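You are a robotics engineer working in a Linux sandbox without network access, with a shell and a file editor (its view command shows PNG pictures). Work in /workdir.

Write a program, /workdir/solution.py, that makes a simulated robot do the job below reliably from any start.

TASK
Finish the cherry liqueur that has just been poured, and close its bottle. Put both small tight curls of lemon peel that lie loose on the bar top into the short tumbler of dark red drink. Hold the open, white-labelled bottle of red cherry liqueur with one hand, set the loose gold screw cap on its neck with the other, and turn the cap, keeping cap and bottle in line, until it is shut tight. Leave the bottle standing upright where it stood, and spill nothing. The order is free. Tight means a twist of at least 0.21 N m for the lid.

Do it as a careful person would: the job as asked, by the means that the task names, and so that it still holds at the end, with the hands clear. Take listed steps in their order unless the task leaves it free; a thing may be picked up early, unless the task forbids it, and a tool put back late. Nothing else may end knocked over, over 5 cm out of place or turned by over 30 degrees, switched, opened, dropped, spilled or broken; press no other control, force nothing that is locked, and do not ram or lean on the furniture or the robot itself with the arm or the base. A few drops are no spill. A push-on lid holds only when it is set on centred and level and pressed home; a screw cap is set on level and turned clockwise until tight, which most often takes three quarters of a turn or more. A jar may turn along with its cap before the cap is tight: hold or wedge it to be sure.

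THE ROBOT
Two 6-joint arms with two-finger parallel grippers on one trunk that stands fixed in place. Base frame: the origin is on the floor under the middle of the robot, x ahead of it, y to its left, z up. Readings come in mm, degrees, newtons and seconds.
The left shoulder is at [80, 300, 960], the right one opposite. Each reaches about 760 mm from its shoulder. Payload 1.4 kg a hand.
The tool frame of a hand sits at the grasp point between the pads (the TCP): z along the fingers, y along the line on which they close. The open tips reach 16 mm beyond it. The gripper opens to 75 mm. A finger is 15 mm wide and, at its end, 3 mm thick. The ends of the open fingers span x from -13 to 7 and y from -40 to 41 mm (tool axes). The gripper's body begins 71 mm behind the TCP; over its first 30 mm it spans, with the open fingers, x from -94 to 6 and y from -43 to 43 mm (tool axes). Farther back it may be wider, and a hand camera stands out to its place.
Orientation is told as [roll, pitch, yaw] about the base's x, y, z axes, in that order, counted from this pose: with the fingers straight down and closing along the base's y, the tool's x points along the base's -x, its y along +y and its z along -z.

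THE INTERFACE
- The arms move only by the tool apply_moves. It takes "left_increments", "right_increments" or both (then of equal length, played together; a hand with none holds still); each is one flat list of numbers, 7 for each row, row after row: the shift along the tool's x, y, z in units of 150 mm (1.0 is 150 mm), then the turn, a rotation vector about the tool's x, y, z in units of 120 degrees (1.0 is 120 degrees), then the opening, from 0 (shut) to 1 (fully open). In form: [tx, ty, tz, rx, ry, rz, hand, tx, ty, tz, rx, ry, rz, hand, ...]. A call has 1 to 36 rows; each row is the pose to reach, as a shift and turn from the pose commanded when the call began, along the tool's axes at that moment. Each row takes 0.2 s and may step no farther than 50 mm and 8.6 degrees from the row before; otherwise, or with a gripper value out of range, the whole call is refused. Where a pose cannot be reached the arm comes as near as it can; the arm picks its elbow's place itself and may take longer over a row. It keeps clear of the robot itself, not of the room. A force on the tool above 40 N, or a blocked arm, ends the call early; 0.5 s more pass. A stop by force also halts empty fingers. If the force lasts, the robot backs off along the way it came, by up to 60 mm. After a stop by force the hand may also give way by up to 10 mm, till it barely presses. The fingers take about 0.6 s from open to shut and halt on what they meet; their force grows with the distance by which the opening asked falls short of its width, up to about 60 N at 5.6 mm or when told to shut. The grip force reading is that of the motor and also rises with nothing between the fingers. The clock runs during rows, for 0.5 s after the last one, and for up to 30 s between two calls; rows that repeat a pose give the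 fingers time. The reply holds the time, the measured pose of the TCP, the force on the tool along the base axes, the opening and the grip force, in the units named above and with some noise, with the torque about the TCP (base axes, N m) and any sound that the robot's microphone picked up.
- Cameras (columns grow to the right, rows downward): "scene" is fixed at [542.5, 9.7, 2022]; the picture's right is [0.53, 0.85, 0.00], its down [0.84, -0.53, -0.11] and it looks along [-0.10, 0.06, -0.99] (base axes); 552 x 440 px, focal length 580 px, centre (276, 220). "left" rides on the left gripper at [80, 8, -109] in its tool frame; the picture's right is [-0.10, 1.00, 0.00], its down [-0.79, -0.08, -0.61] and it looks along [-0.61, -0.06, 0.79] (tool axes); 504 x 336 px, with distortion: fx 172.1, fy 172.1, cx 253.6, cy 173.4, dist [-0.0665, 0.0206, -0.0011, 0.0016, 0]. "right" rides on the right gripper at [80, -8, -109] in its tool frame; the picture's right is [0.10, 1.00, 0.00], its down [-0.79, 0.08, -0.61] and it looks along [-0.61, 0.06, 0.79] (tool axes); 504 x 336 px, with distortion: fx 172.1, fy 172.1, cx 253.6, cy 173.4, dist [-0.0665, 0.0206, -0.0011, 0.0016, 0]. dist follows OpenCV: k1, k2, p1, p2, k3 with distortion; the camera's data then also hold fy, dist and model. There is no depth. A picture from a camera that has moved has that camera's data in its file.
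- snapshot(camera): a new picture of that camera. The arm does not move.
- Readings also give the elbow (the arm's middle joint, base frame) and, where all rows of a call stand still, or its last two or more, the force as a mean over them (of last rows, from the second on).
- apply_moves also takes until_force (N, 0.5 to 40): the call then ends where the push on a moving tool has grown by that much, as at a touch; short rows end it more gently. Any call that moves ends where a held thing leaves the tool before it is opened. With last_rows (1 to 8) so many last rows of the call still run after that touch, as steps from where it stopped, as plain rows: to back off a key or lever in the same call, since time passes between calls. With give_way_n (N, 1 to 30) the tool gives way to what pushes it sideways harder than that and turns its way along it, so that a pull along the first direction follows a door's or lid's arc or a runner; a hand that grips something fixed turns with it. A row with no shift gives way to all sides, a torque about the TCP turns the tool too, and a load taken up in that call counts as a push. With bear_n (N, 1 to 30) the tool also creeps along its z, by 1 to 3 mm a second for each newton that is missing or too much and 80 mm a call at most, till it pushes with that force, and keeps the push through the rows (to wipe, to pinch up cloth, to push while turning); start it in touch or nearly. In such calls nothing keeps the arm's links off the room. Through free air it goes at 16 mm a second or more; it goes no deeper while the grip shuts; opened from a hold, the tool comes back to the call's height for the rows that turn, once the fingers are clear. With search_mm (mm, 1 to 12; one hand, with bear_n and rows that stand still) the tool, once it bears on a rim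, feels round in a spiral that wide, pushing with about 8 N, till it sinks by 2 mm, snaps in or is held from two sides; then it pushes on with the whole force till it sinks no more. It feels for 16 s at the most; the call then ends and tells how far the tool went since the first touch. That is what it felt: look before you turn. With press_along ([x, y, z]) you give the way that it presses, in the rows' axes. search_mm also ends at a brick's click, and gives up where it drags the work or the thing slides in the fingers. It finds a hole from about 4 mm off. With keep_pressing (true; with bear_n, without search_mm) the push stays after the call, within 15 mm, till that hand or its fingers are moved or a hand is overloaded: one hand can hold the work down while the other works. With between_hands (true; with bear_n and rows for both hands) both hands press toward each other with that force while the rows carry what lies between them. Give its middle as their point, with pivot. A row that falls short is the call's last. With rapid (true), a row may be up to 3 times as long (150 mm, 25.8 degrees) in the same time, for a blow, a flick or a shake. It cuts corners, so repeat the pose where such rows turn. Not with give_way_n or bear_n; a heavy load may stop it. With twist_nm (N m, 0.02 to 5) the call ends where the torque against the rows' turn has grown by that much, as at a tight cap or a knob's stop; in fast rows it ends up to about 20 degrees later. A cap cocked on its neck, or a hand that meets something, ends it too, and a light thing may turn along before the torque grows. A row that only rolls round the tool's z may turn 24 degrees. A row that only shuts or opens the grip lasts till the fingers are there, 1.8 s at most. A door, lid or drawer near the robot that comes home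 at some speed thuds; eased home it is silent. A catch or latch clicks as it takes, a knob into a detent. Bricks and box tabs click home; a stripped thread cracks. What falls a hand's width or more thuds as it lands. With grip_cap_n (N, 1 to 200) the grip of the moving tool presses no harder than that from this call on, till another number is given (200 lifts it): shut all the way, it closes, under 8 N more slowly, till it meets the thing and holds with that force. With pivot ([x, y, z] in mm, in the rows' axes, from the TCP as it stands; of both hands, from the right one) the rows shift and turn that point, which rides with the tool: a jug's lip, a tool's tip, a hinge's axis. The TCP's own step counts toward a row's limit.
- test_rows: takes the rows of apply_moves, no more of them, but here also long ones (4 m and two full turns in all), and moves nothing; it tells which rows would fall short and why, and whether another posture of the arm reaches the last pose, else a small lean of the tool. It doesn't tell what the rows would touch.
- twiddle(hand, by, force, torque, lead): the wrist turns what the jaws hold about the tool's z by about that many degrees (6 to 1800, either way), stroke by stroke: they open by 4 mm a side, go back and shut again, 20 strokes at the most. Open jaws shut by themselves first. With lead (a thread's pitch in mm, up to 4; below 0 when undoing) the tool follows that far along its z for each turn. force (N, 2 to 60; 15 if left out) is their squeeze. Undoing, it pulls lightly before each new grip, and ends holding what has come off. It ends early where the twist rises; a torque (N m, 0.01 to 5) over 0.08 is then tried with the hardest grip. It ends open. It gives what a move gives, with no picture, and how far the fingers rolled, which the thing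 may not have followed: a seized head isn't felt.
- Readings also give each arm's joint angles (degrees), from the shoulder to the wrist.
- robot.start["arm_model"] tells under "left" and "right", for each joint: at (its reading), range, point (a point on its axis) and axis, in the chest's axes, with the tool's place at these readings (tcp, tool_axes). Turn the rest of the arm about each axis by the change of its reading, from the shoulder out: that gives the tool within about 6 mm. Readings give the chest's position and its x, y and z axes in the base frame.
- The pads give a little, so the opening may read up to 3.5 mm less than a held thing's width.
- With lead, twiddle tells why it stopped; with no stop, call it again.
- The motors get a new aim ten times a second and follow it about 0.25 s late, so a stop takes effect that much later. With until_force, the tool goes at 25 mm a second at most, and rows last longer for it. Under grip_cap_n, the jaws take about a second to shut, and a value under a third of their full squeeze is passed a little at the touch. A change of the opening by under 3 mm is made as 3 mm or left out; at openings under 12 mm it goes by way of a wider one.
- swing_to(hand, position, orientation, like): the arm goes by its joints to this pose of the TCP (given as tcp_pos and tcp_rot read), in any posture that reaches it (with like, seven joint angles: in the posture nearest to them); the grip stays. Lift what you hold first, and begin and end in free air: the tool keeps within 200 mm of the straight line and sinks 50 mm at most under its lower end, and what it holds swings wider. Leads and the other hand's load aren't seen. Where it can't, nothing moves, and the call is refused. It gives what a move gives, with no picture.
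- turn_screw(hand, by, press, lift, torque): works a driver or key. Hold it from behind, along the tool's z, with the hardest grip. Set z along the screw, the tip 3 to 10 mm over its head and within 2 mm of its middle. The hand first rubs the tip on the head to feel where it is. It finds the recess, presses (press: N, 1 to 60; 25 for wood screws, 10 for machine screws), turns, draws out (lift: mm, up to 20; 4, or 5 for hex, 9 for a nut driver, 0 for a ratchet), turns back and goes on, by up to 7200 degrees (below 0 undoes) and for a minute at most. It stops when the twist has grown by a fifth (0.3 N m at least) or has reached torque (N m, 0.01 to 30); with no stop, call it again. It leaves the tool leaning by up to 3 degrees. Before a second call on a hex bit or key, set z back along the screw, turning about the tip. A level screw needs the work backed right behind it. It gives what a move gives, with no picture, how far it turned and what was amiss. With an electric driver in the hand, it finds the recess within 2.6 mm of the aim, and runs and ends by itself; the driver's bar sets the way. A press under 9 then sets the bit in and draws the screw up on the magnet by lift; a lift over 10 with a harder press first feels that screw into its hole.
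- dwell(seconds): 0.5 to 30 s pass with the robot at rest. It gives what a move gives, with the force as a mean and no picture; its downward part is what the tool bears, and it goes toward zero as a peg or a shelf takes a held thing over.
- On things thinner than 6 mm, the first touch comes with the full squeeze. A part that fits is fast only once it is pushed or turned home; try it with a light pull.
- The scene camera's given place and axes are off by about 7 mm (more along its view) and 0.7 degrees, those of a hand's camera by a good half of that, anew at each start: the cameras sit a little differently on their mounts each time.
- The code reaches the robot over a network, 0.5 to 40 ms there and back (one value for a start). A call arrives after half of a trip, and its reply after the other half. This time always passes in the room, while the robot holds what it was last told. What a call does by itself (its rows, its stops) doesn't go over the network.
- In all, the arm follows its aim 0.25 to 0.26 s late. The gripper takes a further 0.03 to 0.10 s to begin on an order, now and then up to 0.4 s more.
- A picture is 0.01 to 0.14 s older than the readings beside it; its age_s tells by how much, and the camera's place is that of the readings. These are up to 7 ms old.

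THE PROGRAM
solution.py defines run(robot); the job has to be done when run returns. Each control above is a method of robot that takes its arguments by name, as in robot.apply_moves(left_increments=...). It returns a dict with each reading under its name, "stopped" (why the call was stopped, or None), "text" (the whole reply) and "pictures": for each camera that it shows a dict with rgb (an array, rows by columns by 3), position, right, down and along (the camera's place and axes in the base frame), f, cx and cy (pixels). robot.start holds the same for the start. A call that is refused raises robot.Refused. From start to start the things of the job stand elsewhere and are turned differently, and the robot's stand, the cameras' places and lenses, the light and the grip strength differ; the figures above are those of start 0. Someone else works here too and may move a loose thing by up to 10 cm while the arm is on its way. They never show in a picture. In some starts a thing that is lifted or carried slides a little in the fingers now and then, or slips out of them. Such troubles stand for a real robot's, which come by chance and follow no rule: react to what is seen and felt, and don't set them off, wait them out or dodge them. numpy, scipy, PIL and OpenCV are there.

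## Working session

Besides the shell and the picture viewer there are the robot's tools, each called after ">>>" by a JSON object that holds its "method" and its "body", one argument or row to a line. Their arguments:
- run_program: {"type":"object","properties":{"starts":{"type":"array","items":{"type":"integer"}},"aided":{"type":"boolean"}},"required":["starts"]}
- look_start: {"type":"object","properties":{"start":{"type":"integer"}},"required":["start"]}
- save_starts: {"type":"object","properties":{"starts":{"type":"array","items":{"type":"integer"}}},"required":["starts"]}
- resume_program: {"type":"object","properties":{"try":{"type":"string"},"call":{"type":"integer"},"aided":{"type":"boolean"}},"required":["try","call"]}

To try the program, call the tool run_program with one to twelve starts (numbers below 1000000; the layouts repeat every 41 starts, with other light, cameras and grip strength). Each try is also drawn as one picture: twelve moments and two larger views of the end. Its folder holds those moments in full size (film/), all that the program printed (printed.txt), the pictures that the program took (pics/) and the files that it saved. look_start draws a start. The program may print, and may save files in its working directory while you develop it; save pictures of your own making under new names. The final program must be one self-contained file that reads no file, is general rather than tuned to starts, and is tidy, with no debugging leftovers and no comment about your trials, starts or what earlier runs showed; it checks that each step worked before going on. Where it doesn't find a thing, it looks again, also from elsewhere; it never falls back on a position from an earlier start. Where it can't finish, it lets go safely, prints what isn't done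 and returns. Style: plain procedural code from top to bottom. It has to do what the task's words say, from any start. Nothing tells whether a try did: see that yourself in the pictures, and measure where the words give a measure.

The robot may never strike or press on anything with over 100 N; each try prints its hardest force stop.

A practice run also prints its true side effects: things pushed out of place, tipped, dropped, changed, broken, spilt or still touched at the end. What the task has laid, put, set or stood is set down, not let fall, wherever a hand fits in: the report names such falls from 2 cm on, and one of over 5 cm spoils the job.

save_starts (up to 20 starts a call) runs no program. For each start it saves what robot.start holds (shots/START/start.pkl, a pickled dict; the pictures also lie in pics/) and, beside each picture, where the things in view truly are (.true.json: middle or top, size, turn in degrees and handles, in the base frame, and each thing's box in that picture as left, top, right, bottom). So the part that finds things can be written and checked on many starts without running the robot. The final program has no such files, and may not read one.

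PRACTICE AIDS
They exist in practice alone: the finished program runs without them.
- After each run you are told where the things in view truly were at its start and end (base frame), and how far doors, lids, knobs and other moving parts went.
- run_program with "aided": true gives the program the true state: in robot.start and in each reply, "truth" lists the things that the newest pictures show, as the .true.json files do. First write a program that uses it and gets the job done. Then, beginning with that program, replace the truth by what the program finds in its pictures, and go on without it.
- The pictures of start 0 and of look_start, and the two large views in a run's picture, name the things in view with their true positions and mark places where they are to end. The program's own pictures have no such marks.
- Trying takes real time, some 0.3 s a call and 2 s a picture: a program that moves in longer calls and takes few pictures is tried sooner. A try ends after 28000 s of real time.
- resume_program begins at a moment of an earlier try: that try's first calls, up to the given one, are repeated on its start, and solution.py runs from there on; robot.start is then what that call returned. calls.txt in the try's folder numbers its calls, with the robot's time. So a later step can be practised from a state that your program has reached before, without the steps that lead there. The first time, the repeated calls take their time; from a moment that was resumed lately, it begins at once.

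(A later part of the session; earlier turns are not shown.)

View /workdir/pics/a.png

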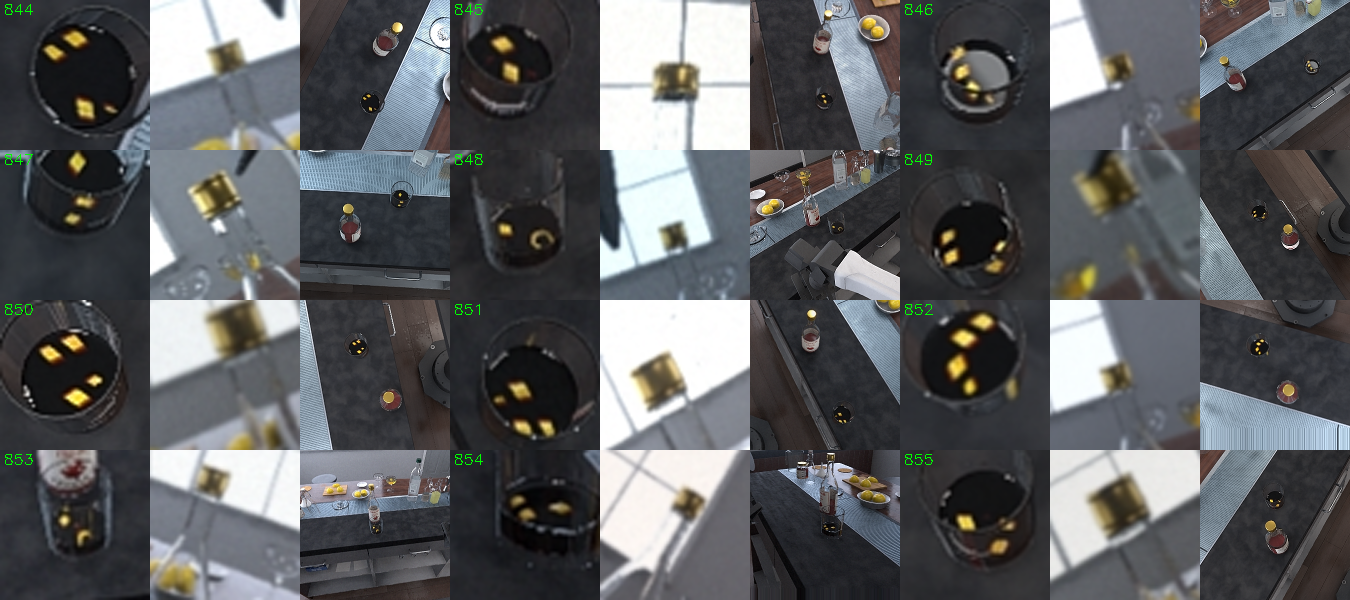

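>>> {"method": "run_program", "body": {
  "starts": [856,857,858,859,860,861,862,863,864,865,866,867]
}}

```text
start 856: the program ran to its end; ended at 657 s after 337 calls; force stops 0; side effects: none; picture: runs/081_start856/film.png
truly, at the start (base frame, mm): lemon twist middle [510.0, -158.0, 928.0], turned -122.0 degrees; tumbler middle [682.0, -20.0, 966.0], turned -20.0 degrees; lemon twist middle [528.0, 42.0, 928.0], turned 152.0 degrees; liqueur bottle middle [743.0, 165.0, 1046.0], turned 29.0 degrees; lid middle [600.0, 300.0, 931.0], turned 90.0 degrees; middle bar drawer middle [653.0, -150.0, 771.0], slid to 0.0 (shut 0.0, open 320.0); left bar drawer middle [653.0, 540.0, 771.0], slid to 0.0 (shut 0.0, open 320.0); lemon juice bottle middle [820.0, -356.0, 1014.0], turned 100.0 degrees
truly, at the end (base frame, mm): tumbler middle [682.0, -20.0, 966.0], turned -20.0 degrees; liqueur bottle middle [741.0, 160.0, 1046.0], turned 26.0 degrees
truly, parts that move: middle bar drawer slides from 0 (shut) to 320 (open) mm: 0 at the start, 0 to 0 on the way, 0 at the end; left bar drawer slides from 0 (shut) to 320 (open) mm: 0 at the start, 0 to 0 on the way, 0 at the end; lemon juice bottle lever turns from 0 (shut) to 135 (open) degrees: 24.3 at the start, 24.3 to 24.3 on the way, 24.3 at the end; lemon juice bottle bail turns from 0 (shut) to 170 (open) degrees: 168.1 at the start, 168.1 to 168.1 on the way, 168.1 at the end; lemon juice bottle stopper turns from 0 (shut) to 180 (open) degrees: -157.3 at the start, -157.3 to -157.3 on the way, -157.3 at the end; honey syrup bottle lever turns from 0 (shut) to 135 (open) degrees: 25 at the start, 25 to 25 on the way, 25 at the end; honey syrup bottle bail turns from 0 (shut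) to 170 (open) degrees: 160.2 at the start, 160.2 to 160.2 on the way, 160.2 at the end; honey syrup bottle stopper turns from 0 (shut) to 180 (open) degrees: -63.8 at the start, -63.8 to -63.8 on the way, -63.8 at the end
Done.

start 857: the program ran to its end; ended at 493 s after 251 calls; force stops 0; side effects: none; picture: runs/081_start857/film.png
truly, at the start (base frame, mm): lemon twist middle [531.0, -229.0, 928.0], turned -112.0 degrees; tumbler middle [645.0, -79.0, 966.0], turned 128.0 degrees; lemon twist middle [552.0, 45.0, 928.0], turned 93.0 degrees; liqueur bottle middle [557.0, 160.0, 1046.0], turned 10.0 degrees; lid middle [600.0, 250.0, 931.0], turned 90.0 degrees; middle bar drawer middle [653.0, -200.0, 771.0], slid to 0.0 (shut 0.0, open 320.0); left bar drawer middle [653.0, 490.0, 771.0], slid to 0.0 (shut 0.0, open 320.0); lemon juice bottle middle [820.0, -406.0, 1014.0], turned 100.0 degrees
truly, at the end (base frame, mm): tumbler middle [645.0, -79.0, 966.0], turned 128.0 degrees; liqueur bottle middle [556.0, 160.0, 1046.0], turned 7.0 degrees; lid middle [556.0, 160.0, 1165.0], turned 178.0 degrees; left bar drawer middle [653.0, 490.0, 771.0], slid to 0.0 (shut 0.0, open 320.0)
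truly, parts that move: middle bar drawer slides from 0 (shut) to 320 (open) mm: 0 at the start, 0 to 0 on the way, 0 at the end; left bar drawer slides from 0 (shut) to 320 (open) mm: 0 at the start, 0 to 0 on the way, 0 at the end; empty swing-top bottle lever turns from 0 (shut) to 135 (open) degrees: -0 at the start, -0 to -0 on the way, -0 at the end; lemon juice bottle stopper turns from 0 (shut) to 180 (open) degrees: -157.3 at the start, -157.3 to -157.3 on the way, -157.3 at the end; lemon juice bottle lever turns from 0 (shut) to 135 (open) degrees: 24.3 at the start, 24.3 to 24.3 on the way, 24.3 at the end; lemon juice bottle bail turns from 0 (shut) to 170 (open) degrees: 168.1 at the start, 168.1 to 168.1 on the way, 168.1 at the end; honey syrup bottle stopper turns from 0 (shut) to 180 (open) degrees: -63.8 at the start, -63.8 to -63.8 on the way, -63.8 at the end; honey syrup bottle lever turns from 0 (shut) to 135 (open) degrees: 25 at the start, 25 to 25 on the way, 25 at the end
Done.

start 858: the program ran to its end; ended at 651 s after 304 calls; force stops 0; side effects: none; picture: runs/081_start858/film.png
truly, at the start (base frame, mm): lemon twist middle [688.0, -224.0, 928.0], turned 133.0 degrees; tumbler middle [662.0, -12.0, 966.0], turned -109.0 degrees; lemon twist middle [516.0, 18.0, 928.0], turned 0.0 degrees; liqueur bottle middle [585.0, 137.0, 1046.0], turned -178.0 degrees; lid middle [600.0, 250.0, 931.0], turned 90.0 degrees; middle bar drawer middle [653.0, -200.0, 771.0], slid to 0.0 (shut 0.0, open 320.0); left bar drawer middle [653.0, 490.0, 771.0], slid to 0.0 (shut 0.0, open 320.0)
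truly, at the end (base frame, mm): lemon twist middle [647.0, -6.0, 940.0], turned -113.0 degrees; tumbler middle [662.0, -12.0, 966.0], turned -109.0 degrees; liqueur bottle middle [583.0, 138.0, 1046.0], turned -178.0 degrees; lid middle [583.0, 138.0, 1165.0], turned 167.0 degrees; left bar drawer middle [653.0, 490.0, 771.0], slid to 0.0 (shut 0.0, open 320.0)
truly, parts that move: middle bar drawer slides from 0 (shut) to 320 (open) mm: 0 at the start, 0 to 0 on the way, 0 at the end; left bar drawer slides from 0 (shut) to 320 (open) mm: 0 at the start, 0 to 0 on the way, 0 at the end; lemon juice bottle stopper turns from 0 (shut) to 180 (open) degrees: -157.3 at the start, -157.3 to -157.3 on the way, -157.3 at the end; lemon juice bottle lever turns from 0 (shut) to 135 (open) degrees: 24.3 at the start, 24.3 to 24.3 on the way, 24.3 at the end; lemon juice bottle bail turns from 0 (shut) to 170 (open) degrees: 168.1 at the start, 168.1 to 168.1 on the way, 168.1 at the end; honey syrup bottle bail turns from 0 (shut) to 170 (open) degrees: 160.2 at the start, 160.2 to 160.2 on the way, 160.2 at the end; honey syrup bottle lever turns from 0 (shut) to 135 (open) degrees: 25 at the start, 25 to 25 on the way, 25 at the end; honey syrup bottle stopper turns from 0 (shut) to 180 (open) degrees: -63.8 at the start, -63.8 to -63.8 on the way, -63.8 at the end
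Done.

start 859: the program ran to its end; ended at 500 s after 248 calls; force stops 0; side effects: none; picture: runs/081_start859/film.png
truly, at the start (base frame, mm): lemon twist middle [442.0, -139.0, 928.0], turned -141.0 degrees; tumbler middle [675.0, -130.0, 966.0], turned 67.0 degrees; lemon twist middle [431.0, -42.0, 928.0], turned 115.0 degrees; liqueur bottle middle [518.0, -34.0, 1046.0], turned -131.0 degrees; lid middle [500.0, 150.0, 931.0], turned 90.0 degrees; middle bar drawer middle [553.0, -300.0, 771.0], slid to 0.0 (shut 0.0, open 320.0); left bar drawer middle [553.0, 390.0, 771.0], slid to 0.0 (shut 0.0, open 320.0)
truly, at the end (base frame, mm): tumbler middle [675.0, -130.0, 966.0], turned 67.0 degrees; liqueur bottle middle [516.0, -35.0, 1046.0], turned -135.0 degrees; left bar drawer middle [553.0, 390.0, 771.0], slid to 0.0 (shut 0.0, open 320.0); middle bar drawer middle [553.0, -300.0, 771.0], slid to 0.0 (shut 0.0, open 320.0); lid middle [516.0, -35.0, 1165.0], turned 158.0 degrees
truly, parts that move: middle bar drawer slides from 0 (shut) to 320 (open) mm: 0 at the start, 0 to 0 on the way, 0 at the end; left bar drawer slides from 0 (shut) to 320 (open) mm: 0 at the start, 0 to 0 on the way, 0 at the end; lemon juice bottle stopper turns from 0 (shut) to 180 (open) degrees: -157.3 at the start, -157.3 to -157.3 on the way, -157.3 at the end; lemon juice bottle bail turns from 0 (shut) to 170 (open) degrees: 168.1 at the start, 168.1 to 168.1 on the way, 168.1 at the end; lemon juice bottle lever turns from 0 (shut) to 135 (open) degrees: 24.3 at the start, 24.3 to 24.3 on the way, 24.3 at the end; empty swing-top bottle lever turns from 0 (shut) to 135 (open) degrees: -0 at the start, -0 to -0 on the way, -0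 at the end; empty swing-top bottle bail turns from 0 (shut) to 170 (open) degrees: -0 at the start, -0 to -0 on the way, -0 at the end; empty swing-top bottle stopper turns from 0 (shut) to 180 (open) degrees: 0 at the start, 0 to 0 on the way, 0 at the end
Done.

start 860: the program ran to its end; ended at 490 s after 255 calls; force stops 0; side effects: none; picture: runs/081_start860/film.png
truly, at the start (base frame, mm): lemon twist middle [594.0, -211.0, 928.0], turned 140.0 degrees; tumbler middle [637.0, -29.0, 966.0], turned -2.0 degrees; lemon twist middle [564.0, -60.0, 928.0], turned 47.0 degrees; liqueur bottle middle [600.0, 186.0, 1046.0], turned -84.0 degrees; lid middle [650.0, 300.0, 931.0], turned 90.0 degrees; middle bar drawer middle [703.0, -150.0, 771.0], slid to 0.0 (shut 0.0, open 320.0); left bar drawer middle [703.0, 540.0, 771.0], slid to 0.0 (shut 0.0, open 320.0)
truly, at the end (base frame, mm): tumbler middle [637.0, -29.0, 966.0], turned -2.0 degrees; liqueur bottle middle [596.0, 184.0, 1046.0], turned -94.0 degrees; lid middle [596.0, 184.0, 1165.0], turned 159.0 degrees
truly, parts that move: middle bar drawer slides from 0 (shut) to 320 (open) mm: 0 at the start, 0 to 0 on the way, 0 at the end; left bar drawer slides from 0 (shut) to 320 (open) mm: 0 at the start, 0 to 0 on the way, 0 at the end; lemon juice bottle stopper turns from 0 (shut) to 180 (open) degrees: -157.3 at the start, -157.3 to -157.3 on the way, -157.3 at the end; lemon juice bottle bail turns from 0 (shut) to 170 (open) degrees: 168.1 at the start, 168.1 to 168.1 on the way, 168.1 at the end; lemon juice bottle lever turns from 0 (shut) to 135 (open) degrees: 24.3 at the start, 24.3 to 24.3 on the way, 24.3 at the end; honey syrup bottle lever turns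 from 0 (shut) to 135 (open) degrees: 25 at the start, 25 to 25 on the way, 25 at the end; empty swing-top bottle lever turns from 0 (shut) to 135 (open) degrees: -0 at the start, -0 to -0 on the way, -0 at the end; empty swing-top bottle bail turns from 0 (shut) to 170 (open) degrees: -0 at the start, -0 to -0 on the way, -0 at the end
Done.

start 861: the program ran to its end; ended at 550 s after 264 calls; force stops 0; side effects: none; picture: runs/081_start861/film.png
truly, at the start (base frame, mm): lemon twist middle [514.0, -29.0, 928.0], turned -52.0 degrees; tumbler middle [639.0, -68.0, 966.0], turned 12.0 degrees; lemon twist middle [450.0, 137.0, 928.0], turned -115.0 degrees; liqueur bottle middle [554.0, 59.0, 1046.0], turned 72.0 degrees; lid middle [500.0, 250.0, 931.0], turned 90.0 degrees; middle bar drawer middle [553.0, -200.0, 771.0], slid to 0.0 (shut 0.0, open 320.0); left bar drawer middle [553.0, 490.0, 771.0], slid to 0.0 (shut 0.0, open 320.0); lemon juice bottle middle [720.0, -406.0, 1014.0], turned 100.0 degrees
truly, at the end (base frame, mm): lemon twist middle [631.0, -87.0, 940.0], turned -62.0 degrees; tumbler middle [639.0, -68.0, 966.0], turned 13.0 degrees; liqueur bottle middle [554.0, 60.0, 1046.0], turned 71.0 degrees; left bar drawer middle [553.0, 490.0, 771.0], slid to 0.0 (shut 0.0, open 320.0)
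truly, parts that move: middle bar drawer slides from 0 (shut) to 320 (open) mm: 0 at the start, 0 to 0 on the way, 0 at the end; left bar drawer slides from 0 (shut) to 320 (open) mm: 0 at the start, 0 to 0 on the way, 0 at the end; lemon juice bottle stopper turns from 0 (shut) to 180 (open) degrees: -157.3 at the start, -157.3 to -157.3 on the way, -157.3 at the end; lemon juice bottle lever turns from 0 (shut) to 135 (open) degrees: 24.3 at the start, 24.3 to 24.3 on the way, 24.3 at the end; lemon juice bottle bail turns from 0 (shut) to 170 (open) degrees: 168.1 at the start, 168.1 to 168.1 on the way, 168.1 at the end; empty swing-top bottle lever turns from 0 (shut) to 135 (open) degrees: -0 at the start, -0 to -0 on the way, -0 at the end; honey syrup bottle lever turns from 0 (shut) to 135 (open) degrees: 25 at the start, 25 to 25 on the way, 25 at the end; honey syrup bottle bail turns from 0 (shut) to 170 (open) degrees: 160.2 at the start, 160.2 to 160.2 on the way, 160.2 at the end
Done.

start 862: the program ran to its end; ended at 795 s after 398 calls; force stops 0; side effects: none; picture: runs/081_start862/film.png
truly, at the start (base frame, mm): lemon twist middle [571.0, -168.0, 928.0], turned -95.0 degrees; tumbler middle [740.0, -7.0, 966.0], turned 16.0 degrees; lemon twist middle [542.0, -75.0, 928.0], turned -40.0 degrees; liqueur bottle middle [668.0, 123.0, 1046.0], turned -35.0 degrees; lid middle [600.0, 300.0, 931.0], turned 90.0 degrees; middle bar drawer middle [653.0, -150.0, 771.0], slid to 0.0 (shut 0.0, open 320.0); left bar drawer middle [653.0, 540.0, 771.0], slid to 0.0 (shut 0.0, open 320.0); lemon juice bottle middle [820.0, -356.0, 1014.0], turned 100.0 degrees; lemon juice bottle stopper middle [821.0, -320.0, 1029.0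], turned to -157.3 degrees (shut 0.0, open 180.0)
truly, at the end (base frame, mm): tumbler middle [740.0, -7.0, 966.0], turned 16.0 degrees; liqueur bottle middle [667.0, 122.0, 1046.0], turned -35.0 degrees; lid middle [667.0, 122.0, 1165.0], turned 155.0 degrees
truly, parts that move: middle bar drawer slides from 0 (shut) to 320 (open) mm: 0 at the start, 0 to 0 on the way, 0 at the end; left bar drawer slides from 0 (shut) to 320 (open) mm: 0 at the start, 0 to 0 on the way, 0 at the end; lemon juice bottle stopper turns from 0 (shut) to 180 (open) degrees: -157.3 at the start, -157.3 to -157.3 on the way, -157.3 at the end; lemon juice bottle lever turns from 0 (shut) to 135 (open) degrees: 24.3 at the start, 24.3 to 24.3 on the way, 24.3 at the end; lemon juice bottle bail turns from 0 (shut) to 170 (open) degrees: 168.1 at the start, 168.1 to 168.1 on the way, 168.1 at the end; honey syrup bottle lever turns from 0 (shut) to 135 (open) degrees: 25 at the start, 25 to 25 on the way, 25 at the end; honey syrup bottle bail turns from 0 (shut) to 170 (open) degrees: 160.2 at the start, 160.2 to 160.2 on the way, 160.2 at the end; empty swing-top bottle stopper turns from 0 (shut) to 180 (open) degrees: 0 at the start, 0 to 0 on the way, 0 at the end
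Done.

start 863: the program ran to its end; ended at 500 s after 251 calls; force stops 0; side effects: none; picture: runs/081_start863/film.png
truly, at the start (base frame, mm): lemon twist middle [595.0, -90.0, 928.0], turned 52.0 degrees; tumbler middle [676.0, 70.0, 966.0], turned -16.0 degrees; lemon twist middle [534.0, -1.0, 928.0], turned 50.0 degrees; liqueur bottle middle [519.0, 116.0, 1046.0], turned -9.0 degrees; lid middle [600.0, 300.0, 931.0], turned 90.0 degrees; middle bar drawer middle [653.0, -150.0, 771.0], slid to 0.0 (shut 0.0, open 320.0); left bar drawer middle [653.0, 540.0, 771.0], slid to 0.0 (shut 0.0, open 320.0); lemon juice bottle middle [820.0, -356.0, 1014.0], turned 100.0 degrees
truly, at the end (base frame, mm): tumbler middle [676.0, 70.0, 966.0], turned -15.0 degrees; liqueur bottle middle [519.0, 117.0, 1046.0], turned -11.0 degrees; lid middle [519.0, 117.0, 1165.0], turned 155.0 degrees
truly, parts that move: middle bar drawer slides from 0 (shut) to 320 (open) mm: 0 at the start, 0 to 0 on the way, 0 at the end; left bar drawer slides from 0 (shut) to 320 (open) mm: 0 at the start, 0 to 0 on the way, 0 at the end; empty swing-top bottle lever turns from 0 (shut) to 135 (open) degrees: -0 at the start, -0 to -0 on the way, -0 at the end; empty swing-top bottle stopper turns from 0 (shut) to 180 (open) degrees: 0 at the start, 0 to 0 on the way, 0 at the end; empty swing-top bottle bail turns from 0 (shut) to 170 (open) degrees: -0 at the start, -0 to -0 on the way, -0 at the end; lemon juice bottle lever turns from 0 (shut) to 135 (open) degrees: 24.3 at the start, 24.3 to 24.3 on the way, 24.3 at the end; lemon juice bottle stopper turns from 0 (shut) to 180 (open) degrees: -157.3 at the start, -157.3 to -157.3 on the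 way, -157.3 at the end; lemon juice bottle bail turns from 0 (shut) to 170 (open) degrees: 168.1 at the start, 168.1 to 168.1 on the way, 168.1 at the end
Done.

start 864: the program ran to its end; ended at 696 s after 355 calls; force stops 0; side effects: none; picture: runs/081_start864/film.png
truly, at the start (base frame, mm): lemon twist middle [613.0, -75.0, 928.0], turned -78.0 degrees; tumbler middle [757.0, -111.0, 966.0], turned -93.0 degrees; lemon twist middle [624.0, 25.0, 928.0], turned 52.0 degrees; liqueur bottle middle [747.0, 94.0, 1046.0], turned 125.0 degrees; lid middle [650.0, 200.0, 931.0], turned 90.0 degrees; middle bar drawer middle [703.0, -250.0, 771.0], slid to 0.0 (shut 0.0, open 320.0); left bar drawer middle [703.0, 440.0, 771.0], slid to 0.0 (shut 0.0, open 320.0)
truly, at the end (base frame, mm): tumbler middle [757.0, -111.0, 966.0], turned -93.0 degrees; liqueur bottle middle [744.0, 92.0, 1046.0], turned 123.0 degrees; left bar drawer middle [703.0, 440.0, 771.0], slid to 0.0 (shut 0.0, open 320.0); middle bar drawer middle [703.0, -250.0, 771.0], slid to 0.0 (shut 0.0, open 320.0)
truly, parts that move: middle bar drawer slides from 0 (shut) to 320 (open) mm: 0 at the start, 0 to 0 on the way, 0 at the end; left bar drawer slides from 0 (shut) to 320 (open) mm: 0 at the start, 0 to 0 on the way, 0 at the end; lemon juice bottle stopper turns from 0 (shut) to 180 (open) degrees: -157.3 at the start, -157.3 to -157.3 on the way, -157.3 at the end; honey syrup bottle lever turns from 0 (shut) to 135 (open) degrees: 25 at the start, 25 to 25 on the way, 25 at the end; lemon juice bottle bail turns from 0 (shut) to 170 (open) degrees: 168.1 at the start, 168.1 to 168.1 on the way, 168.1 at the end; lemon juice bottle lever turns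 from 0 (shut) to 135 (open) degrees: 24.3 at the start, 24.3 to 24.3 on the way, 24.3 at the end; empty swing-top bottle lever turns from 0 (shut) to 135 (open) degrees: -0 at the start, -0 to -0 on the way, -0 at the end; empty swing-top bottle stopper turns from 0 (shut) to 180 (open) degrees: 0 at the start, 0 to 0 on the way, 0 at the end
Done.

start 865: the program ran to its end; ended at 497 s after 248 calls; force stops 0; side effects: none; picture: runs/081_start865/film.png
truly, at the start (base frame, mm): lemon twist middle [593.0, -254.0, 928.0], turned -56.0 degrees; tumbler middle [428.0, -237.0, 966.0], turned 171.0 degrees; lemon twist middle [525.0, -149.0, 928.0], turned -46.0 degrees; liqueur bottle middle [427.0, -37.0, 1046.0], turned 87.0 degrees; lid middle [500.0, 150.0, 931.0], turned 90.0 degrees; left bar drawer middle [553.0, 390.0, 771.0], slid to 0.0 (shut 0.0, open 320.0); middle bar drawer middle [553.0, -300.0, 771.0], slid to 0.0 (shut 0.0, open 320.0)
truly, at the end (base frame, mm): tumbler middle [428.0, -237.0, 966.0], turned 171.0 degrees; liqueur bottle middle [427.0, -36.0, 1046.0], turned 81.0 degrees; lid middle [427.0, -36.0, 1165.0], turned 151.0 degrees; left bar drawer middle [553.0, 390.0, 771.0], slid to 0.0 (shut 0.0, open 320.0); middle bar drawer middle [553.0, -300.0, 771.0], slid to 0.0 (shut 0.0, open 320.0)
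truly, parts that move: left bar drawer slides from 0 (shut) to 320 (open) mm: 0 at the start, 0 to 0 on the way, 0 at the end; middle bar drawer slides from 0 (shut) to 320 (open) mm: 0 at the start, 0 to 0 on the way, 0 at the end; lemon juice bottle stopper turns from 0 (shut) to 180 (open) degrees: -157.3 at the start, -157.3 to -157.3 on the way, -157.3 at the end; lemon juice bottle bail turns from 0 (shut) to 170 (open) degrees: 168.1 at the start, 168.1 to 168.1 on the way, 168.1 at the end; lemon juice bottle lever turns from 0 (shut) to 135 (open) degrees: 24.3 at the start, 24.3 to 24.3 on the way, 24.3 at the end; honey syrup bottle stopper turns from 0 (shut) to 180 (open) degrees: -63.8 at the start, -63.8 to -63.8 on the way, -63.8 at the end; honey syrup bottle lever turns from 0 (shut) to 135 (open) degrees: 25 at the start, 25 to 25 on the way, 25 at the end; honey syrup bottle bail turns from 0 (shut) to 170 (open) degrees: 160.2 at the start, 160.2 to 160.2 on the way, 160.2 at the end
Done.

start 866: the program ran to its end; ended at 697 s after 342 calls; force stops 0; side effects: none; picture: runs/081_start866/film.png
truly, at the start (base frame, mm): lemon twist middle [493.0, -254.0, 928.0], turned -5.0 degrees; tumbler middle [493.0, -92.0, 966.0], turned -132.0 degrees; lemon twist middle [546.0, 1.0, 928.0], turned -39.0 degrees; liqueur bottle middle [668.0, 7.0, 1046.0], turned 86.0 degrees; lid middle [500.0, 250.0, 931.0], turned 90.0 degrees; middle bar drawer middle [553.0, -200.0, 771.0], slid to 0.0 (shut 0.0, open 320.0); left bar drawer middle [553.0, 490.0, 771.0], slid to 0.0 (shut 0.0, open 320.0); lemon juice bottle middle [720.0, -406.0, 1014.0], turned 100.0 degrees; lemon juice bottle stopper middle [721.0, -370.0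, 1029.0], turned to -157.3 degrees (shut 0.0, open 180.0)
truly, at the end (base frame, mm): tumbler middle [493.0, -92.0, 966.0], turned -132.0 degrees; liqueur bottle middle [664.0, 12.0, 1046.0], turned 82.0 degrees; left bar drawer middle [553.0, 490.0, 771.0], slid to 0.0 (shut 0.0, open 320.0)
truly, parts that move: middle bar drawer slides from 0 (shut) to 320 (open) mm: 0 at the start, 0 to 0 on the way, 0 at the end; left bar drawer slides from 0 (shut) to 320 (open) mm: 0 at the start, 0 to 0 on the way, 0 at the end; lemon juice bottle stopper turns from 0 (shut) to 180 (open) degrees: -157.3 at the start, -157.3 to -157.3 on the way, -157.3 at the end; lemon juice bottle lever turns from 0 (shut) to 135 (open) degrees: 24.3 at the start, 24.3 to 24.3 on the way, 24.3 at the end; lemon juice bottle bail turns from 0 (shut) to 170 (open) degrees: 168.1 at the start, 168.1 to 168.1 on the way, 168.1 at the end; honey syrup bottle lever turns from 0 (shut) to 135 (open) degrees: 25 at the start, 25 to 25 on the way, 25 at the end; honey syrup bottle bail turns from 0 (shut) to 170 (open) degrees: 160.2 at the start, 160.2 to 160.2 on the way, 160.2 at the end; honey syrup bottle stopper turns from 0 (shut) to 180 (open) degrees: -63.8 at the start, -63.8 to -63.8 on the way, -63.8 at the end
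Done.

start 867: the program ran to its end; ended at 555 s after 269 calls; force stops 0; side effects: none; picture: runs/081_start867/film.png
truly, at the start (base frame, mm): lemon twist middle [660.0, -199.0, 928.0], turned 117.0 degrees; tumbler middle [527.0, -108.0, 966.0], turned -19.0 degrees; lemon twist middle [603.0, 60.0, 928.0], turned -57.0 degrees; liqueur bottle middle [533.0, 129.0, 1046.0], turned 54.0 degrees; lid middle [600.0, 300.0, 931.0], turned 90.0 degrees; middle bar drawer middle [653.0, -150.0, 771.0], slid to 0.0 (shut 0.0, open 320.0); left bar drawer middle [653.0, 540.0, 771.0], slid to 0.0 (shut 0.0, open 320.0); lemon juice bottle middle [820.0, -356.0, 1014.0], turned 100.0 degrees; lemon juice bottle stopper middle [821.0, -320.0, 1029.0], turned to -157.3 degrees (shut 0.0, open 180.0)
truly, at the end (base frame, mm): tumbler middle [527.0, -108.0, 966.0], turned -19.0 degrees; lemon twist middle [507.0, -121.0, 942.0], turned -60.0 degrees; liqueur bottle middle [532.0, 132.0, 1046.0], turned 44.0 degrees; lid middle [532.0, 132.0, 1165.0], turned 151.0 degrees
truly, parts that move: middle bar drawer slides from 0 (shut) to 320 (open) mm: 0 at the start, 0 to 0 on the way, 0 at the end; left bar drawer slides from 0 (shut) to 320 (open) mm: 0 at the start, 0 to 0 on the way, 0 at the end; lemon juice bottle stopper turns from 0 (shut) to 180 (open) degrees: -157.3 at the start, -157.3 to -157.3 on the way, -157.3 at the end; empty swing-top bottle lever turns from 0 (shut) to 135 (open) degrees: -0 at the start, -0 to -0 on the way, -0 at the end; lemon juice bottle lever turns from 0 (shut) to 135 (open) degrees: 24.3 at the start, 24.3 to 24.3 on the way, 24.3 at the end; lemon juice bottle bail turns from 0 (shut)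 to 170 (open) degrees: 168.1 at the start, 168.1 to 168.1 on the way, 168.1 at the end; honey syrup bottle stopper turns from 0 (shut) to 180 (open) degrees: -63.8 at the start, -63.8 to -63.8 on the way, -63.8 at the end; honey syrup bottle lever turns from 0 (shut) to 135 (open) degrees: 25 at the start, 25 to 25 on the way, 25 at the end
Done.
```

```bash
cd /workdir/dev; python3 ver.py 081; cat ver.py | head -60
```

```text
import sys,glob,json,pickle,cv2,numpy as np
from lib import make_view,project,at_height,length
S=pickle.load(open('states.pkl','rb'))
def view(png):
    j=json.load(open(png[:-4]+'.json')); j['rgb']=cv2.imread(png)[...,::-1]
    v=make_view('scene' if 'scene' in png else 'left',j); v['raw']=np.ascontiguousarray(j['rgb']); return v
def crop(v,p,half,size=150,flip=False):
    q=project(v,p); im=cv2.getRectSubPix(v['raw'],(2*half,2*half),tuple(map(float,np.nan_to_num(q))))
    im=cv2.resize(im,(size,size),interpolation=cv2.INTER_CUBIC); return np.ascontiguousarray(im[::-1,::-1]) if flip else im
tiles=[]
for d in sorted(glob.glob(f'/workdir/runs/{sys.argv[1]}_start*')):
    n=int(d.split('start')[1]); T=pickle.loads(S[n%41][1])[1]['things']
    pics=sorted(glob.glob(d+'/pics/*.png'),key=lambda f:int(f.split('/')[-1].split('_')[0]))[-13:]
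    V=[view(p) for p in pics]; sc=V[-1]
    def best(p):
        c=[v for v in V[:-1] if (np.abs(project(v,p)-[252,168])<[225,140]).all()]
        return sorted(c,key=lambda v:length(v['place']-p))
    t=at_height(T['tumbler'],25); b=at_height(T['bottle'],235)
    row=[crop(sc,t,28)]
    from lib import behind_bottle,world
    c=[v for v in best(b) if project(v,b)[1]<150 or abs(project(v,b)[0]-252)>125] or best(b)
    row.append(crop(c[0],b,30,flip=True) if c else row[0]*0)
    row.append(crop(sc,at_height((T['tumbler']+T['bottle'])/2,0),150))
    im=np.hstack(row); cv2.putText(im,str(n),(3,14),0,0.5,(0,255,0),1); tiles.append(im)
while len(tiles)%3: tiles.append(tiles[0]*0)
cv2.imwrite('/workdir/pics/a.png',np.vstack([np.hstack(tiles[i:i+3]) for i in range(0,len(tiles),3)])[...,::-1])
```

View /workdir/pics/a.png

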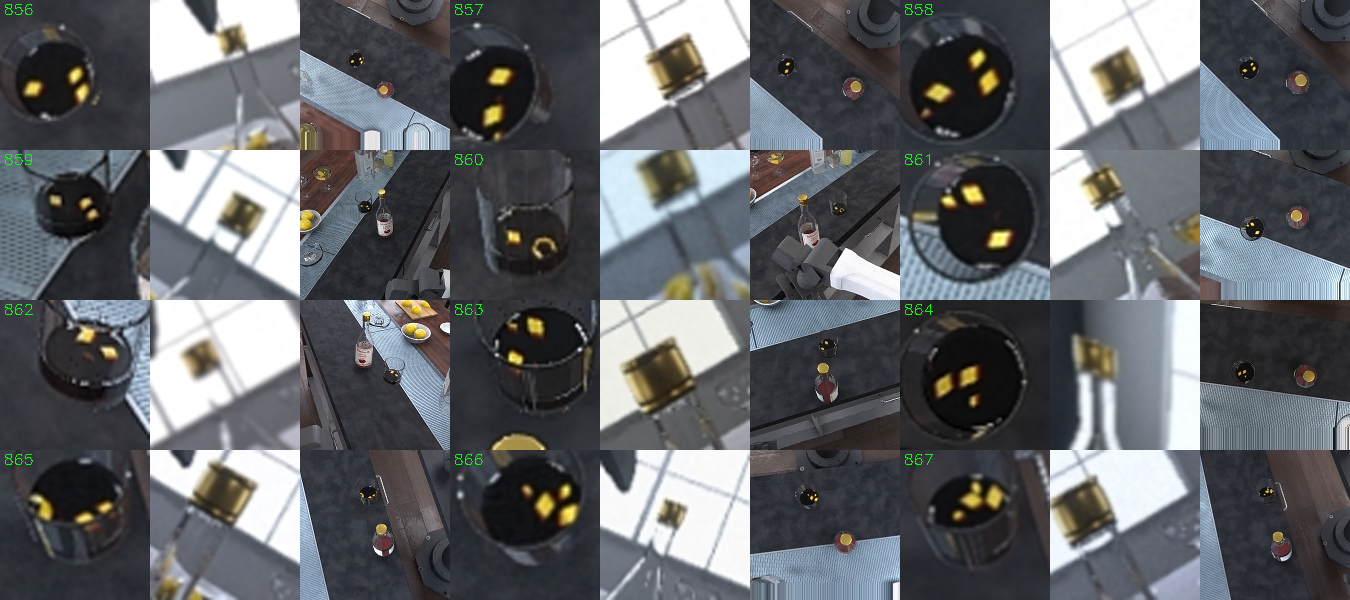

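>>> {"method": "run_program", "body": {
  "starts": [868,869,870,871,872]
}}

```text
start 868: the program ran to its end; ended at 539 s after 278 calls; force stops 0; side effects: none; picture: runs/082_start868/film.png
truly, at the start (base frame, mm): lemon twist middle [548.0, -127.0, 928.0], turned 32.0 degrees; tumbler middle [700.0, -89.0, 966.0], turned 99.0 degrees; lemon twist middle [516.0, -28.0, 928.0], turned 48.0 degrees; liqueur bottle middle [577.0, 19.0, 1046.0], turned 158.0 degrees; lid middle [600.0, 250.0, 931.0], turned 90.0 degrees; middle bar drawer middle [653.0, -200.0, 771.0], slid to 0.0 (shut 0.0, open 320.0); left bar drawer middle [653.0, 490.0, 771.0], slid to 0.0 (shut 0.0, open 320.0); lemon juice bottle middle [820.0, -406.0, 1014.0], turned 100.0 degrees
truly, at the end (base frame, mm): tumbler middle [700.0, -89.0, 966.0], turned 99.0 degrees; lemon twist middle [684.0, -76.0, 940.0], turned 40.0 degrees; liqueur bottle middle [575.0, 20.0, 1046.0], turned 148.0 degrees; lid middle [575.0, 20.0, 1165.0], turned 152.0 degrees; left bar drawer middle [653.0, 490.0, 771.0], slid to 0.0 (shut 0.0, open 320.0)
truly, parts that move: middle bar drawer slides from 0 (shut) to 320 (open) mm: 0 at the start, 0 to 0 on the way, 0 at the end; left bar drawer slides from 0 (shut) to 320 (open) mm: 0 at the start, 0 to 0 on the way, 0 at the end; empty swing-top bottle lever turns from 0 (shut) to 135 (open) degrees: -0 at the start, -0 to -0 on the way, -0 at the end; empty swing-top bottle stopper turns from 0 (shut) to 180 (open) degrees: 0 at the start, 0 to 0 on the way, 0 at the end; empty swing-top bottle bail turns from 0 (shut) to 170 (open) degrees: -0 at the start, -0 to -0 on the way, -0 at the end; lemon juice bottle lever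 turns from 0 (shut) to 135 (open) degrees: 24.3 at the start, 24.3 to 24.3 on the way, 24.3 at the end; lemon juice bottle bail turns from 0 (shut) to 170 (open) degrees: 168.1 at the start, 168.1 to 168.1 on the way, 168.1 at the end; lemon juice bottle stopper turns from 0 (shut) to 180 (open) degrees: -157.3 at the start, -157.3 to -157.3 on the way, -157.3 at the end
Done.

start 869: the program ran to its end; ended at 501 s after 255 calls; force stops 0; side effects: none; picture: runs/082_start869/film.png
truly, at the start (base frame, mm): lemon twist middle [491.0, -15.0, 928.0], turned -35.0 degrees; tumbler middle [644.0, -48.0, 966.0], turned -39.0 degrees; lemon twist middle [595.0, 55.0, 928.0], turned 155.0 degrees; liqueur bottle middle [549.0, 200.0, 1046.0], turned 12.0 degrees; lid middle [550.0, 300.0, 931.0], turned 90.0 degrees; middle bar drawer middle [603.0, -150.0, 771.0], slid to 0.0 (shut 0.0, open 320.0); left bar drawer middle [603.0, 540.0, 771.0], slid to 0.0 (shut 0.0, open 320.0)
truly, at the end (base frame, mm): lemon twist middle [646.0, -65.0, 940.0], turned -28.0 degrees; tumbler middle [644.0, -48.0, 966.0], turned -39.0 degrees; liqueur bottle middle [547.0, 201.0, 1046.0], turned 7.0 degrees; lid middle [547.0, 201.0, 1165.0], turned 168.0 degrees
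truly, parts that move: middle bar drawer slides from 0 (shut) to 320 (open) mm: 0 at the start, 0 to 0 on the way, 0 at the end; left bar drawer slides from 0 (shut) to 320 (open) mm: 0 at the start, 0 to 0 on the way, 0 at the end; empty swing-top bottle lever turns from 0 (shut) to 135 (open) degrees: -0 at the start, -0 to -0 on the way, -0 at the end; lemon juice bottle stopper turns from 0 (shut) to 180 (open) degrees: -157.3 at the start, -157.3 to -157.3 on the way, -157.3 at the end; lemon juice bottle bail turns from 0 (shut) to 170 (open) degrees: 168.1 at the start, 168.1 to 168.1 on the way, 168.1 at the end; lemon juice bottle lever turns from 0 (shut) to 135 (open) degrees: 24.3 at the start, 24.3 to 24.3 on the way, 24.3 at the end; honey syrup bottle lever turns from 0 (shut) to 135 (open) degrees: 25 at the start, 25 to 25 on the way, 25 at the end; honey syrup bottle bail turns from 0 (shut) to 170 (open) degrees: 160.2 at the start, 160.2 to 160.2 on the way, 160.2 at the end
Done.

start 870: the program ran to its end; ended at 507 s after 252 calls; force stops 0; side effects: none; picture: runs/082_start870/film.png
truly, at the start (base frame, mm): lemon twist middle [555.0, -192.0, 928.0], turned -159.0 degrees; tumbler middle [691.0, -87.0, 966.0], turned 139.0 degrees; lemon twist middle [557.0, 5.0, 928.0], turned -22.0 degrees; liqueur bottle middle [520.0, 168.0, 1046.0], turned -142.0 degrees; lid middle [600.0, 250.0, 931.0], turned 90.0 degrees; middle bar drawer middle [653.0, -200.0, 771.0], slid to 0.0 (shut 0.0, open 320.0); left bar drawer middle [653.0, 490.0, 771.0], slid to 0.0 (shut 0.0, open 320.0); lemon juice bottle middle [820.0, -406.0, 1014.0], turned 100.0 degrees
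truly, at the end (base frame, mm): tumbler middle [691.0, -87.0, 966.0], turned 139.0 degrees; liqueur bottle middle [520.0, 170.0, 1046.0], turned -143.0 degrees; lid middle [520.0, 170.0, 1165.0], turned 174.0 degrees; left bar drawer middle [653.0, 490.0, 771.0], slid to 0.0 (shut 0.0, open 320.0)
truly, parts that move: middle bar drawer slides from 0 (shut) to 320 (open) mm: 0 at the start, 0 to 0 on the way, 0 at the end; left bar drawer slides from 0 (shut) to 320 (open) mm: 0 at the start, 0 to 0 on the way, 0 at the end; lemon juice bottle lever turns from 0 (shut) to 135 (open) degrees: 24.3 at the start, 24.3 to 24.3 on the way, 24.3 at the end; lemon juice bottle bail turns from 0 (shut) to 170 (open) degrees: 168.1 at the start, 168.1 to 168.1 on the way, 168.1 at the end; lemon juice bottle stopper turns from 0 (shut) to 180 (open) degrees: -157.3 at the start, -157.3 to -157.3 on the way, -157.3 at the end; honey syrup bottle stopper turns from 0 (shut) to 180 (open) degrees: -63.8 at the start, -63.8 to -63.8 on the way, -63.8 at the end; honey syrup bottle lever turns from 0 (shut) to 135 (open) degrees: 25 at the start, 25 to 25 on the way, 25 at the end; honey syrup bottle bail turns from 0 (shut) to 170 (open) degrees: 160.2 at the start, 160.2 to 160.2 on the way, 160.2 at the end
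Done.

start 871: the program ran to its end; ended at 692 s after 346 calls; force stops 0; side effects: none; picture: runs/082_start871/film.png
truly, at the start (base frame, mm): lemon twist middle [692.0, -269.0, 928.0], turned -20.0 degrees; tumbler middle [688.0, -22.0, 966.0], turned -49.0 degrees; lemon twist middle [602.0, 40.0, 928.0], turned 142.0 degrees; liqueur bottle middle [770.0, 158.0, 1046.0], turned 162.0 degrees; lid middle [650.0, 300.0, 931.0], turned 90.0 degrees; middle bar drawer middle [703.0, -150.0, 771.0], slid to 0.0 (shut 0.0, open 320.0); left bar drawer middle [703.0, 540.0, 771.0], slid to 0.0 (shut 0.0, open 320.0)
truly, at the end (base frame, mm): lemon twist middle [674.0, -4.0, 940.0], turned 46.0 degrees; tumbler middle [688.0, -22.0, 966.0], turned -49.0 degrees; liqueur bottle middle [768.0, 155.0, 1046.0], turned 154.0 degrees
truly, parts that move: middle bar drawer slides from 0 (shut) to 320 (open) mm: 0 at the start, 0 to 0 on the way, 0 at the end; left bar drawer slides from 0 (shut) to 320 (open) mm: 0 at the start, 0 to 0 on the way, 0 at the end; lemon juice bottle stopper turns from 0 (shut) to 180 (open) degrees: -157.3 at the start, -157.3 to -157.3 on the way, -157.3 at the end; lemon juice bottle bail turns from 0 (shut) to 170 (open) degrees: 168.1 at the start, 168.1 to 168.1 on the way, 168.1 at the end; lemon juice bottle lever turns from 0 (shut) to 135 (open) degrees: 24.3 at the start, 24.3 to 24.3 on the way, 24.3 at the end; honey syrup bottle lever turns from 0 (shut) to 135 (open) degrees: 25 at the start, 25 to 25 on the way, 25 at the end; honey syrup bottle bail turns from 0 (shut) to 170 (open) degrees: 160.2 at the start, 160.2 to 160.2 on the way, 160.2 at the end; honey syrup bottle stopper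 turns from 0 (shut) to 180 (open) degrees: -63.8 at the start, -63.8 to -63.8 on the way, -63.8 at the end
Done.

start 872: the program ran to its end; ended at 787 s after 377 calls; force stops 0; side effects: none; picture: runs/082_start872/film.png
truly, at the start (base frame, mm): lemon twist middle [642.0, -239.0, 928.0], turned 3.0 degrees; tumbler middle [747.0, -104.0, 966.0], turned 75.0 degrees; lemon twist middle [583.0, 139.0, 928.0], turned -112.0 degrees; liqueur bottle middle [742.0, 233.0, 1046.0], turned 33.0 degrees; lid middle [600.0, 300.0, 931.0], turned 90.0 degrees; middle bar drawer middle [653.0, -150.0, 771.0], slid to 0.0 (shut 0.0, open 320.0); left bar drawer middle [653.0, 540.0, 771.0], slid to 0.0 (shut 0.0, open 320.0); lemon juice bottle middle [820.0, -356.0, 1014.0], turned 100.0 degrees; lemon juice bottle stopper middle [821.0, -320.0, 1029.0], turned to -157.3 degrees (shut 0.0, open 180.0)
truly, at the end (base frame, mm): tumbler middle [747.0, -104.0, 966.0], turned 75.0 degrees; liqueur bottle middle [740.0, 230.0, 1046.0], turned 32.0 degrees; lid middle [740.0, 230.0, 1165.0], turned 169.0 degrees
truly, parts that move: middle bar drawer slides from 0 (shut) to 320 (open) mm: 0 at the start, 0 to 0 on the way, 0 at the end; left bar drawer slides from 0 (shut) to 320 (open) mm: 0 at the start, 0 to 0 on the way, 0 at the end; lemon juice bottle stopper turns from 0 (shut) to 180 (open) degrees: -157.3 at the start, -157.3 to -157.3 on the way, -157.3 at the end; lemon juice bottle bail turns from 0 (shut) to 170 (open) degrees: 168.1 at the start, 168.1 to 168.1 on the way, 168.1 at the end; lemon juice bottle lever turns from 0 (shut) to 135 (open) degrees: 24.3 at the start, 24.3 to 24.3 on the way, 24.3 at the end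; honey syrup bottle lever turns from 0 (shut) to 135 (open) degrees: 25 at the start, 25 to 25 on the way, 25 at the end; honey syrup bottle bail turns from 0 (shut) to 170 (open) degrees: 160.2 at the start, 160.2 to 160.2 on the way, 160.2 at the end; honey syrup bottle stopper turns from 0 (shut) to 180 (open) degrees: -63.8 at the start, -63.8 to -63.8 on the way, -63.8 at the end
Done.
```

```bash
cd /workdir/dev; python3 ver.py 082; cd ..; md5sum solution.py dev/final_077.py; echo; for d in runs/077_* runs/080_* runs/081_* runs/082_*; do printf "%s: " $d; tr '\n' '|' < $d/printed.txt; echo; done; echo; grep -nE "open\(|pickle|truth|import " solution.py
```

```text
2a80f088394f6fd6248aafb63dabf014  solution.py
2a80f088394f6fd6248aafb63dabf014  dev/final_077.py

runs/077_start832: Done.|
runs/077_start833: Done.|
runs/077_start834: Done.|
runs/077_start835: Done.|
runs/077_start836: Done.|
runs/077_start837: Done.|
runs/077_start838: Done.|
runs/077_start839: Trouble: the curl 2 slipped out of the fingers|Done.|
runs/077_start840: Done.|
runs/077_start841: Done.|
runs/077_start842: Done.|
runs/077_start843: Done.|
runs/080_start844: Done.|
runs/080_start845: Done.|
runs/080_start846: Done.|
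runs/080_start847: Done.|
runs/080_start848: Done.|
runs/080_start849: Done.|
runs/080_start850: Done.|
runs/080_start851: Done.|
runs/080_start852: Done.|
runs/080_start853: Done.|
runs/080_start854: Done.|
runs/080_start855: Done.|
runs/081_start856: Done.|
runs/081_start857: Done.|
runs/081_start858: Done.|
runs/081_start859: Done.|
runs/081_start860: Done.|
runs/081_start861: Done.|
runs/081_start862: Done.|
runs/081_start863: Done.|
runs/081_start864: Done.|
runs/081_start865: Done.|
runs/081_start866: Done.|
runs/081_start867: Done.|
runs/082_start868: Done.|
runs/082_start869: Done.|
runs/082_start870: Done.|
runs/082_start871: Done.|
runs/082_start872: Done.|

5:import cv2
6:import numpy as np
7:from scipy.spatial.distance import cdist
8:from scipy.spatial.transform import RotationTraceback (most recent call last):
  File "/workdir/dev/ver.py", line 12, in <module>
    n=int(d.split('start')[1]); T=pickle.loads(S[n%41][1])[1]['things']
                                               ~^^^^^^
KeyError: 8
```

View /workdir/pics/a.png

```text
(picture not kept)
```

```bash
cd /workdir/dev; sed -e "s|T=pickle.loads(S\[n%41\]\[1\])\[1\]\['things'\]|T={k:np.array(v,float) for k,v in zip(('tumbler','bottle'),{868:((700,-89),(575,20)),869:((644,-48),(547,201)),870:((691,-87),(520,170)),871:((688,-22),(768,155)),872:((747,-104),(740,230))}[n])}|" -e "s|pics/a.png|pics/b.png|" ver.py > ver2.py; python3 ver2.py 082; ls -la ../pics/b.png
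```

```text
-rw-r--r-- 1 agent agent 2705948 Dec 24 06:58 ../pics/b.pngTraceback (most recent call last):
  File "/workdir/dev/ver2.py", line 18, in <module>
    t=at_height(T['tumbler'],25); b=at_height(T['bottle'],235)
  File "/workdir/dev/lib.py", line 130, in at_height
    return np.asarray(place) * [1, 1, 0] + UP * (BAR_Z + np.asarray(height)[..., None])
           ~~~~~~~~~~~~~~~~~~^~~~~~~~~~~
ValueError: operands could not be broadcast together with shapes (2,) (3,) 
```

View /workdir/pics/b.png

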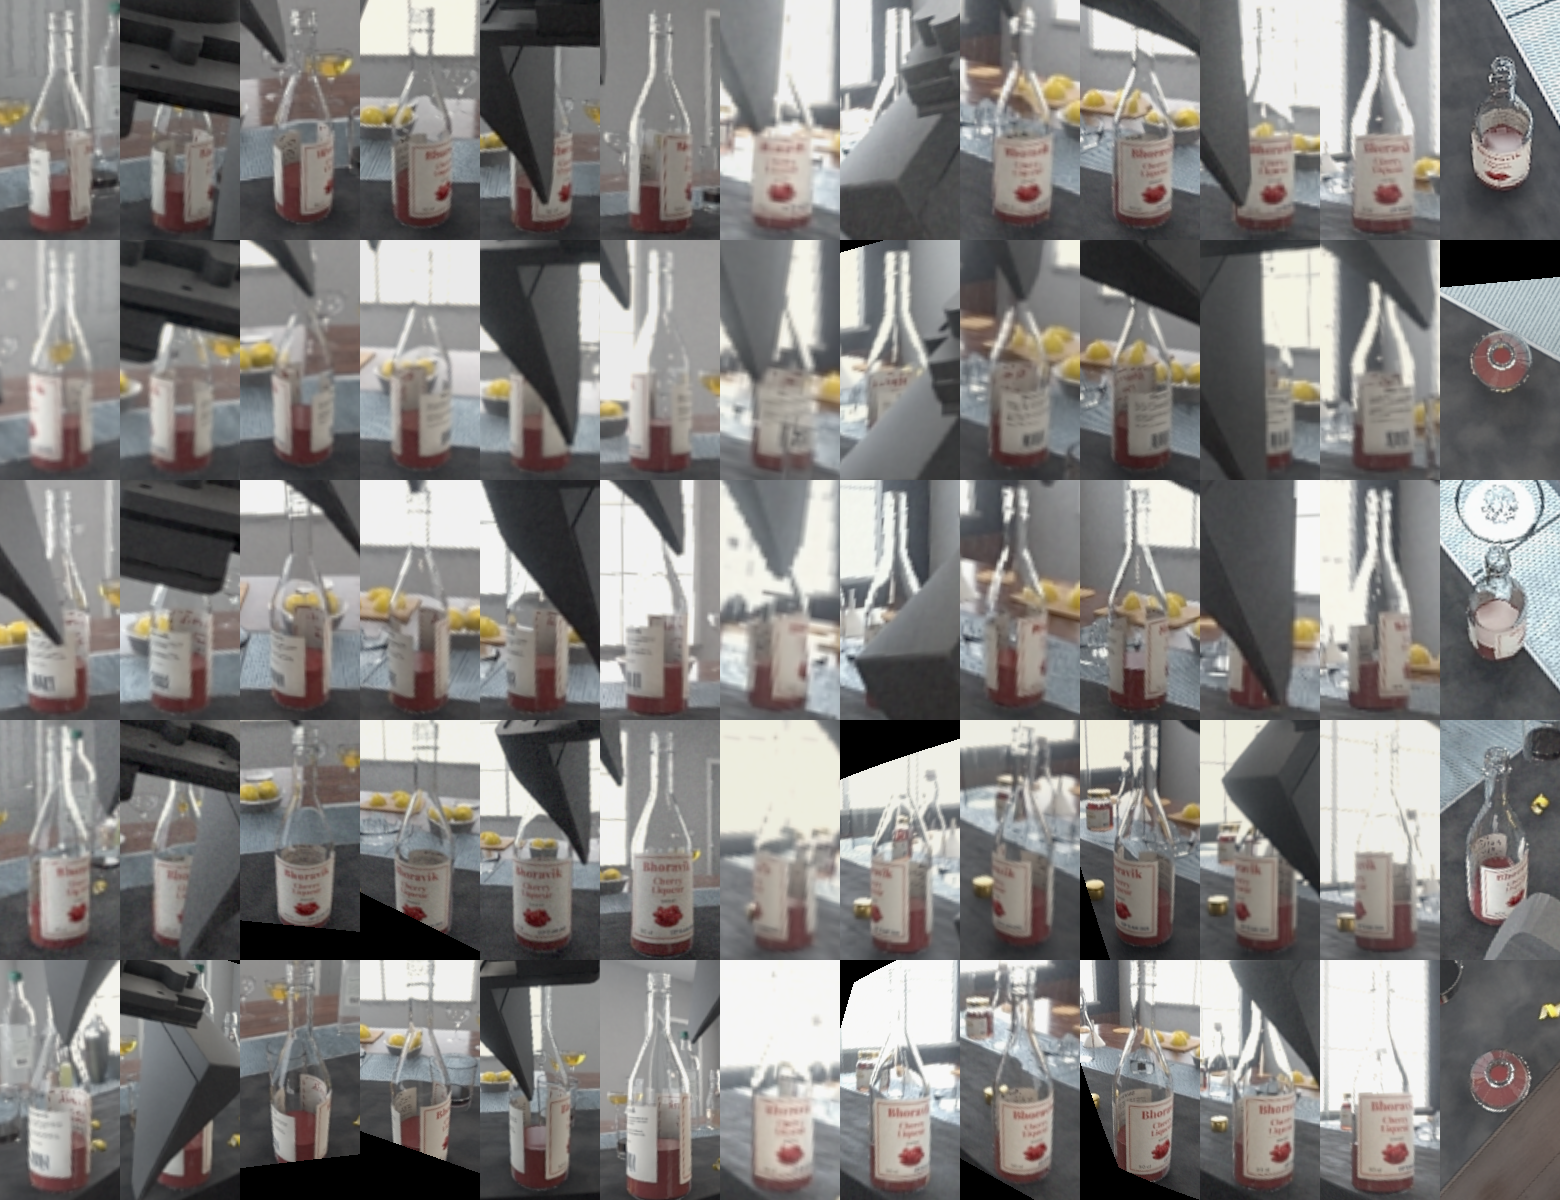

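```bash
cd /workdir/dev; sed -i -e "s|np.array(v,float)|np.array([*v,0],float)|" -e "s|pics/b.png|pics/end_082.png|" ver2.py; python3 ver2.py 082 && ls -la ../pics/end_082.png
```

```text
-rw-r--r-- 1 agent agent 508340 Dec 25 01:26 ../pics/end_082.png
```

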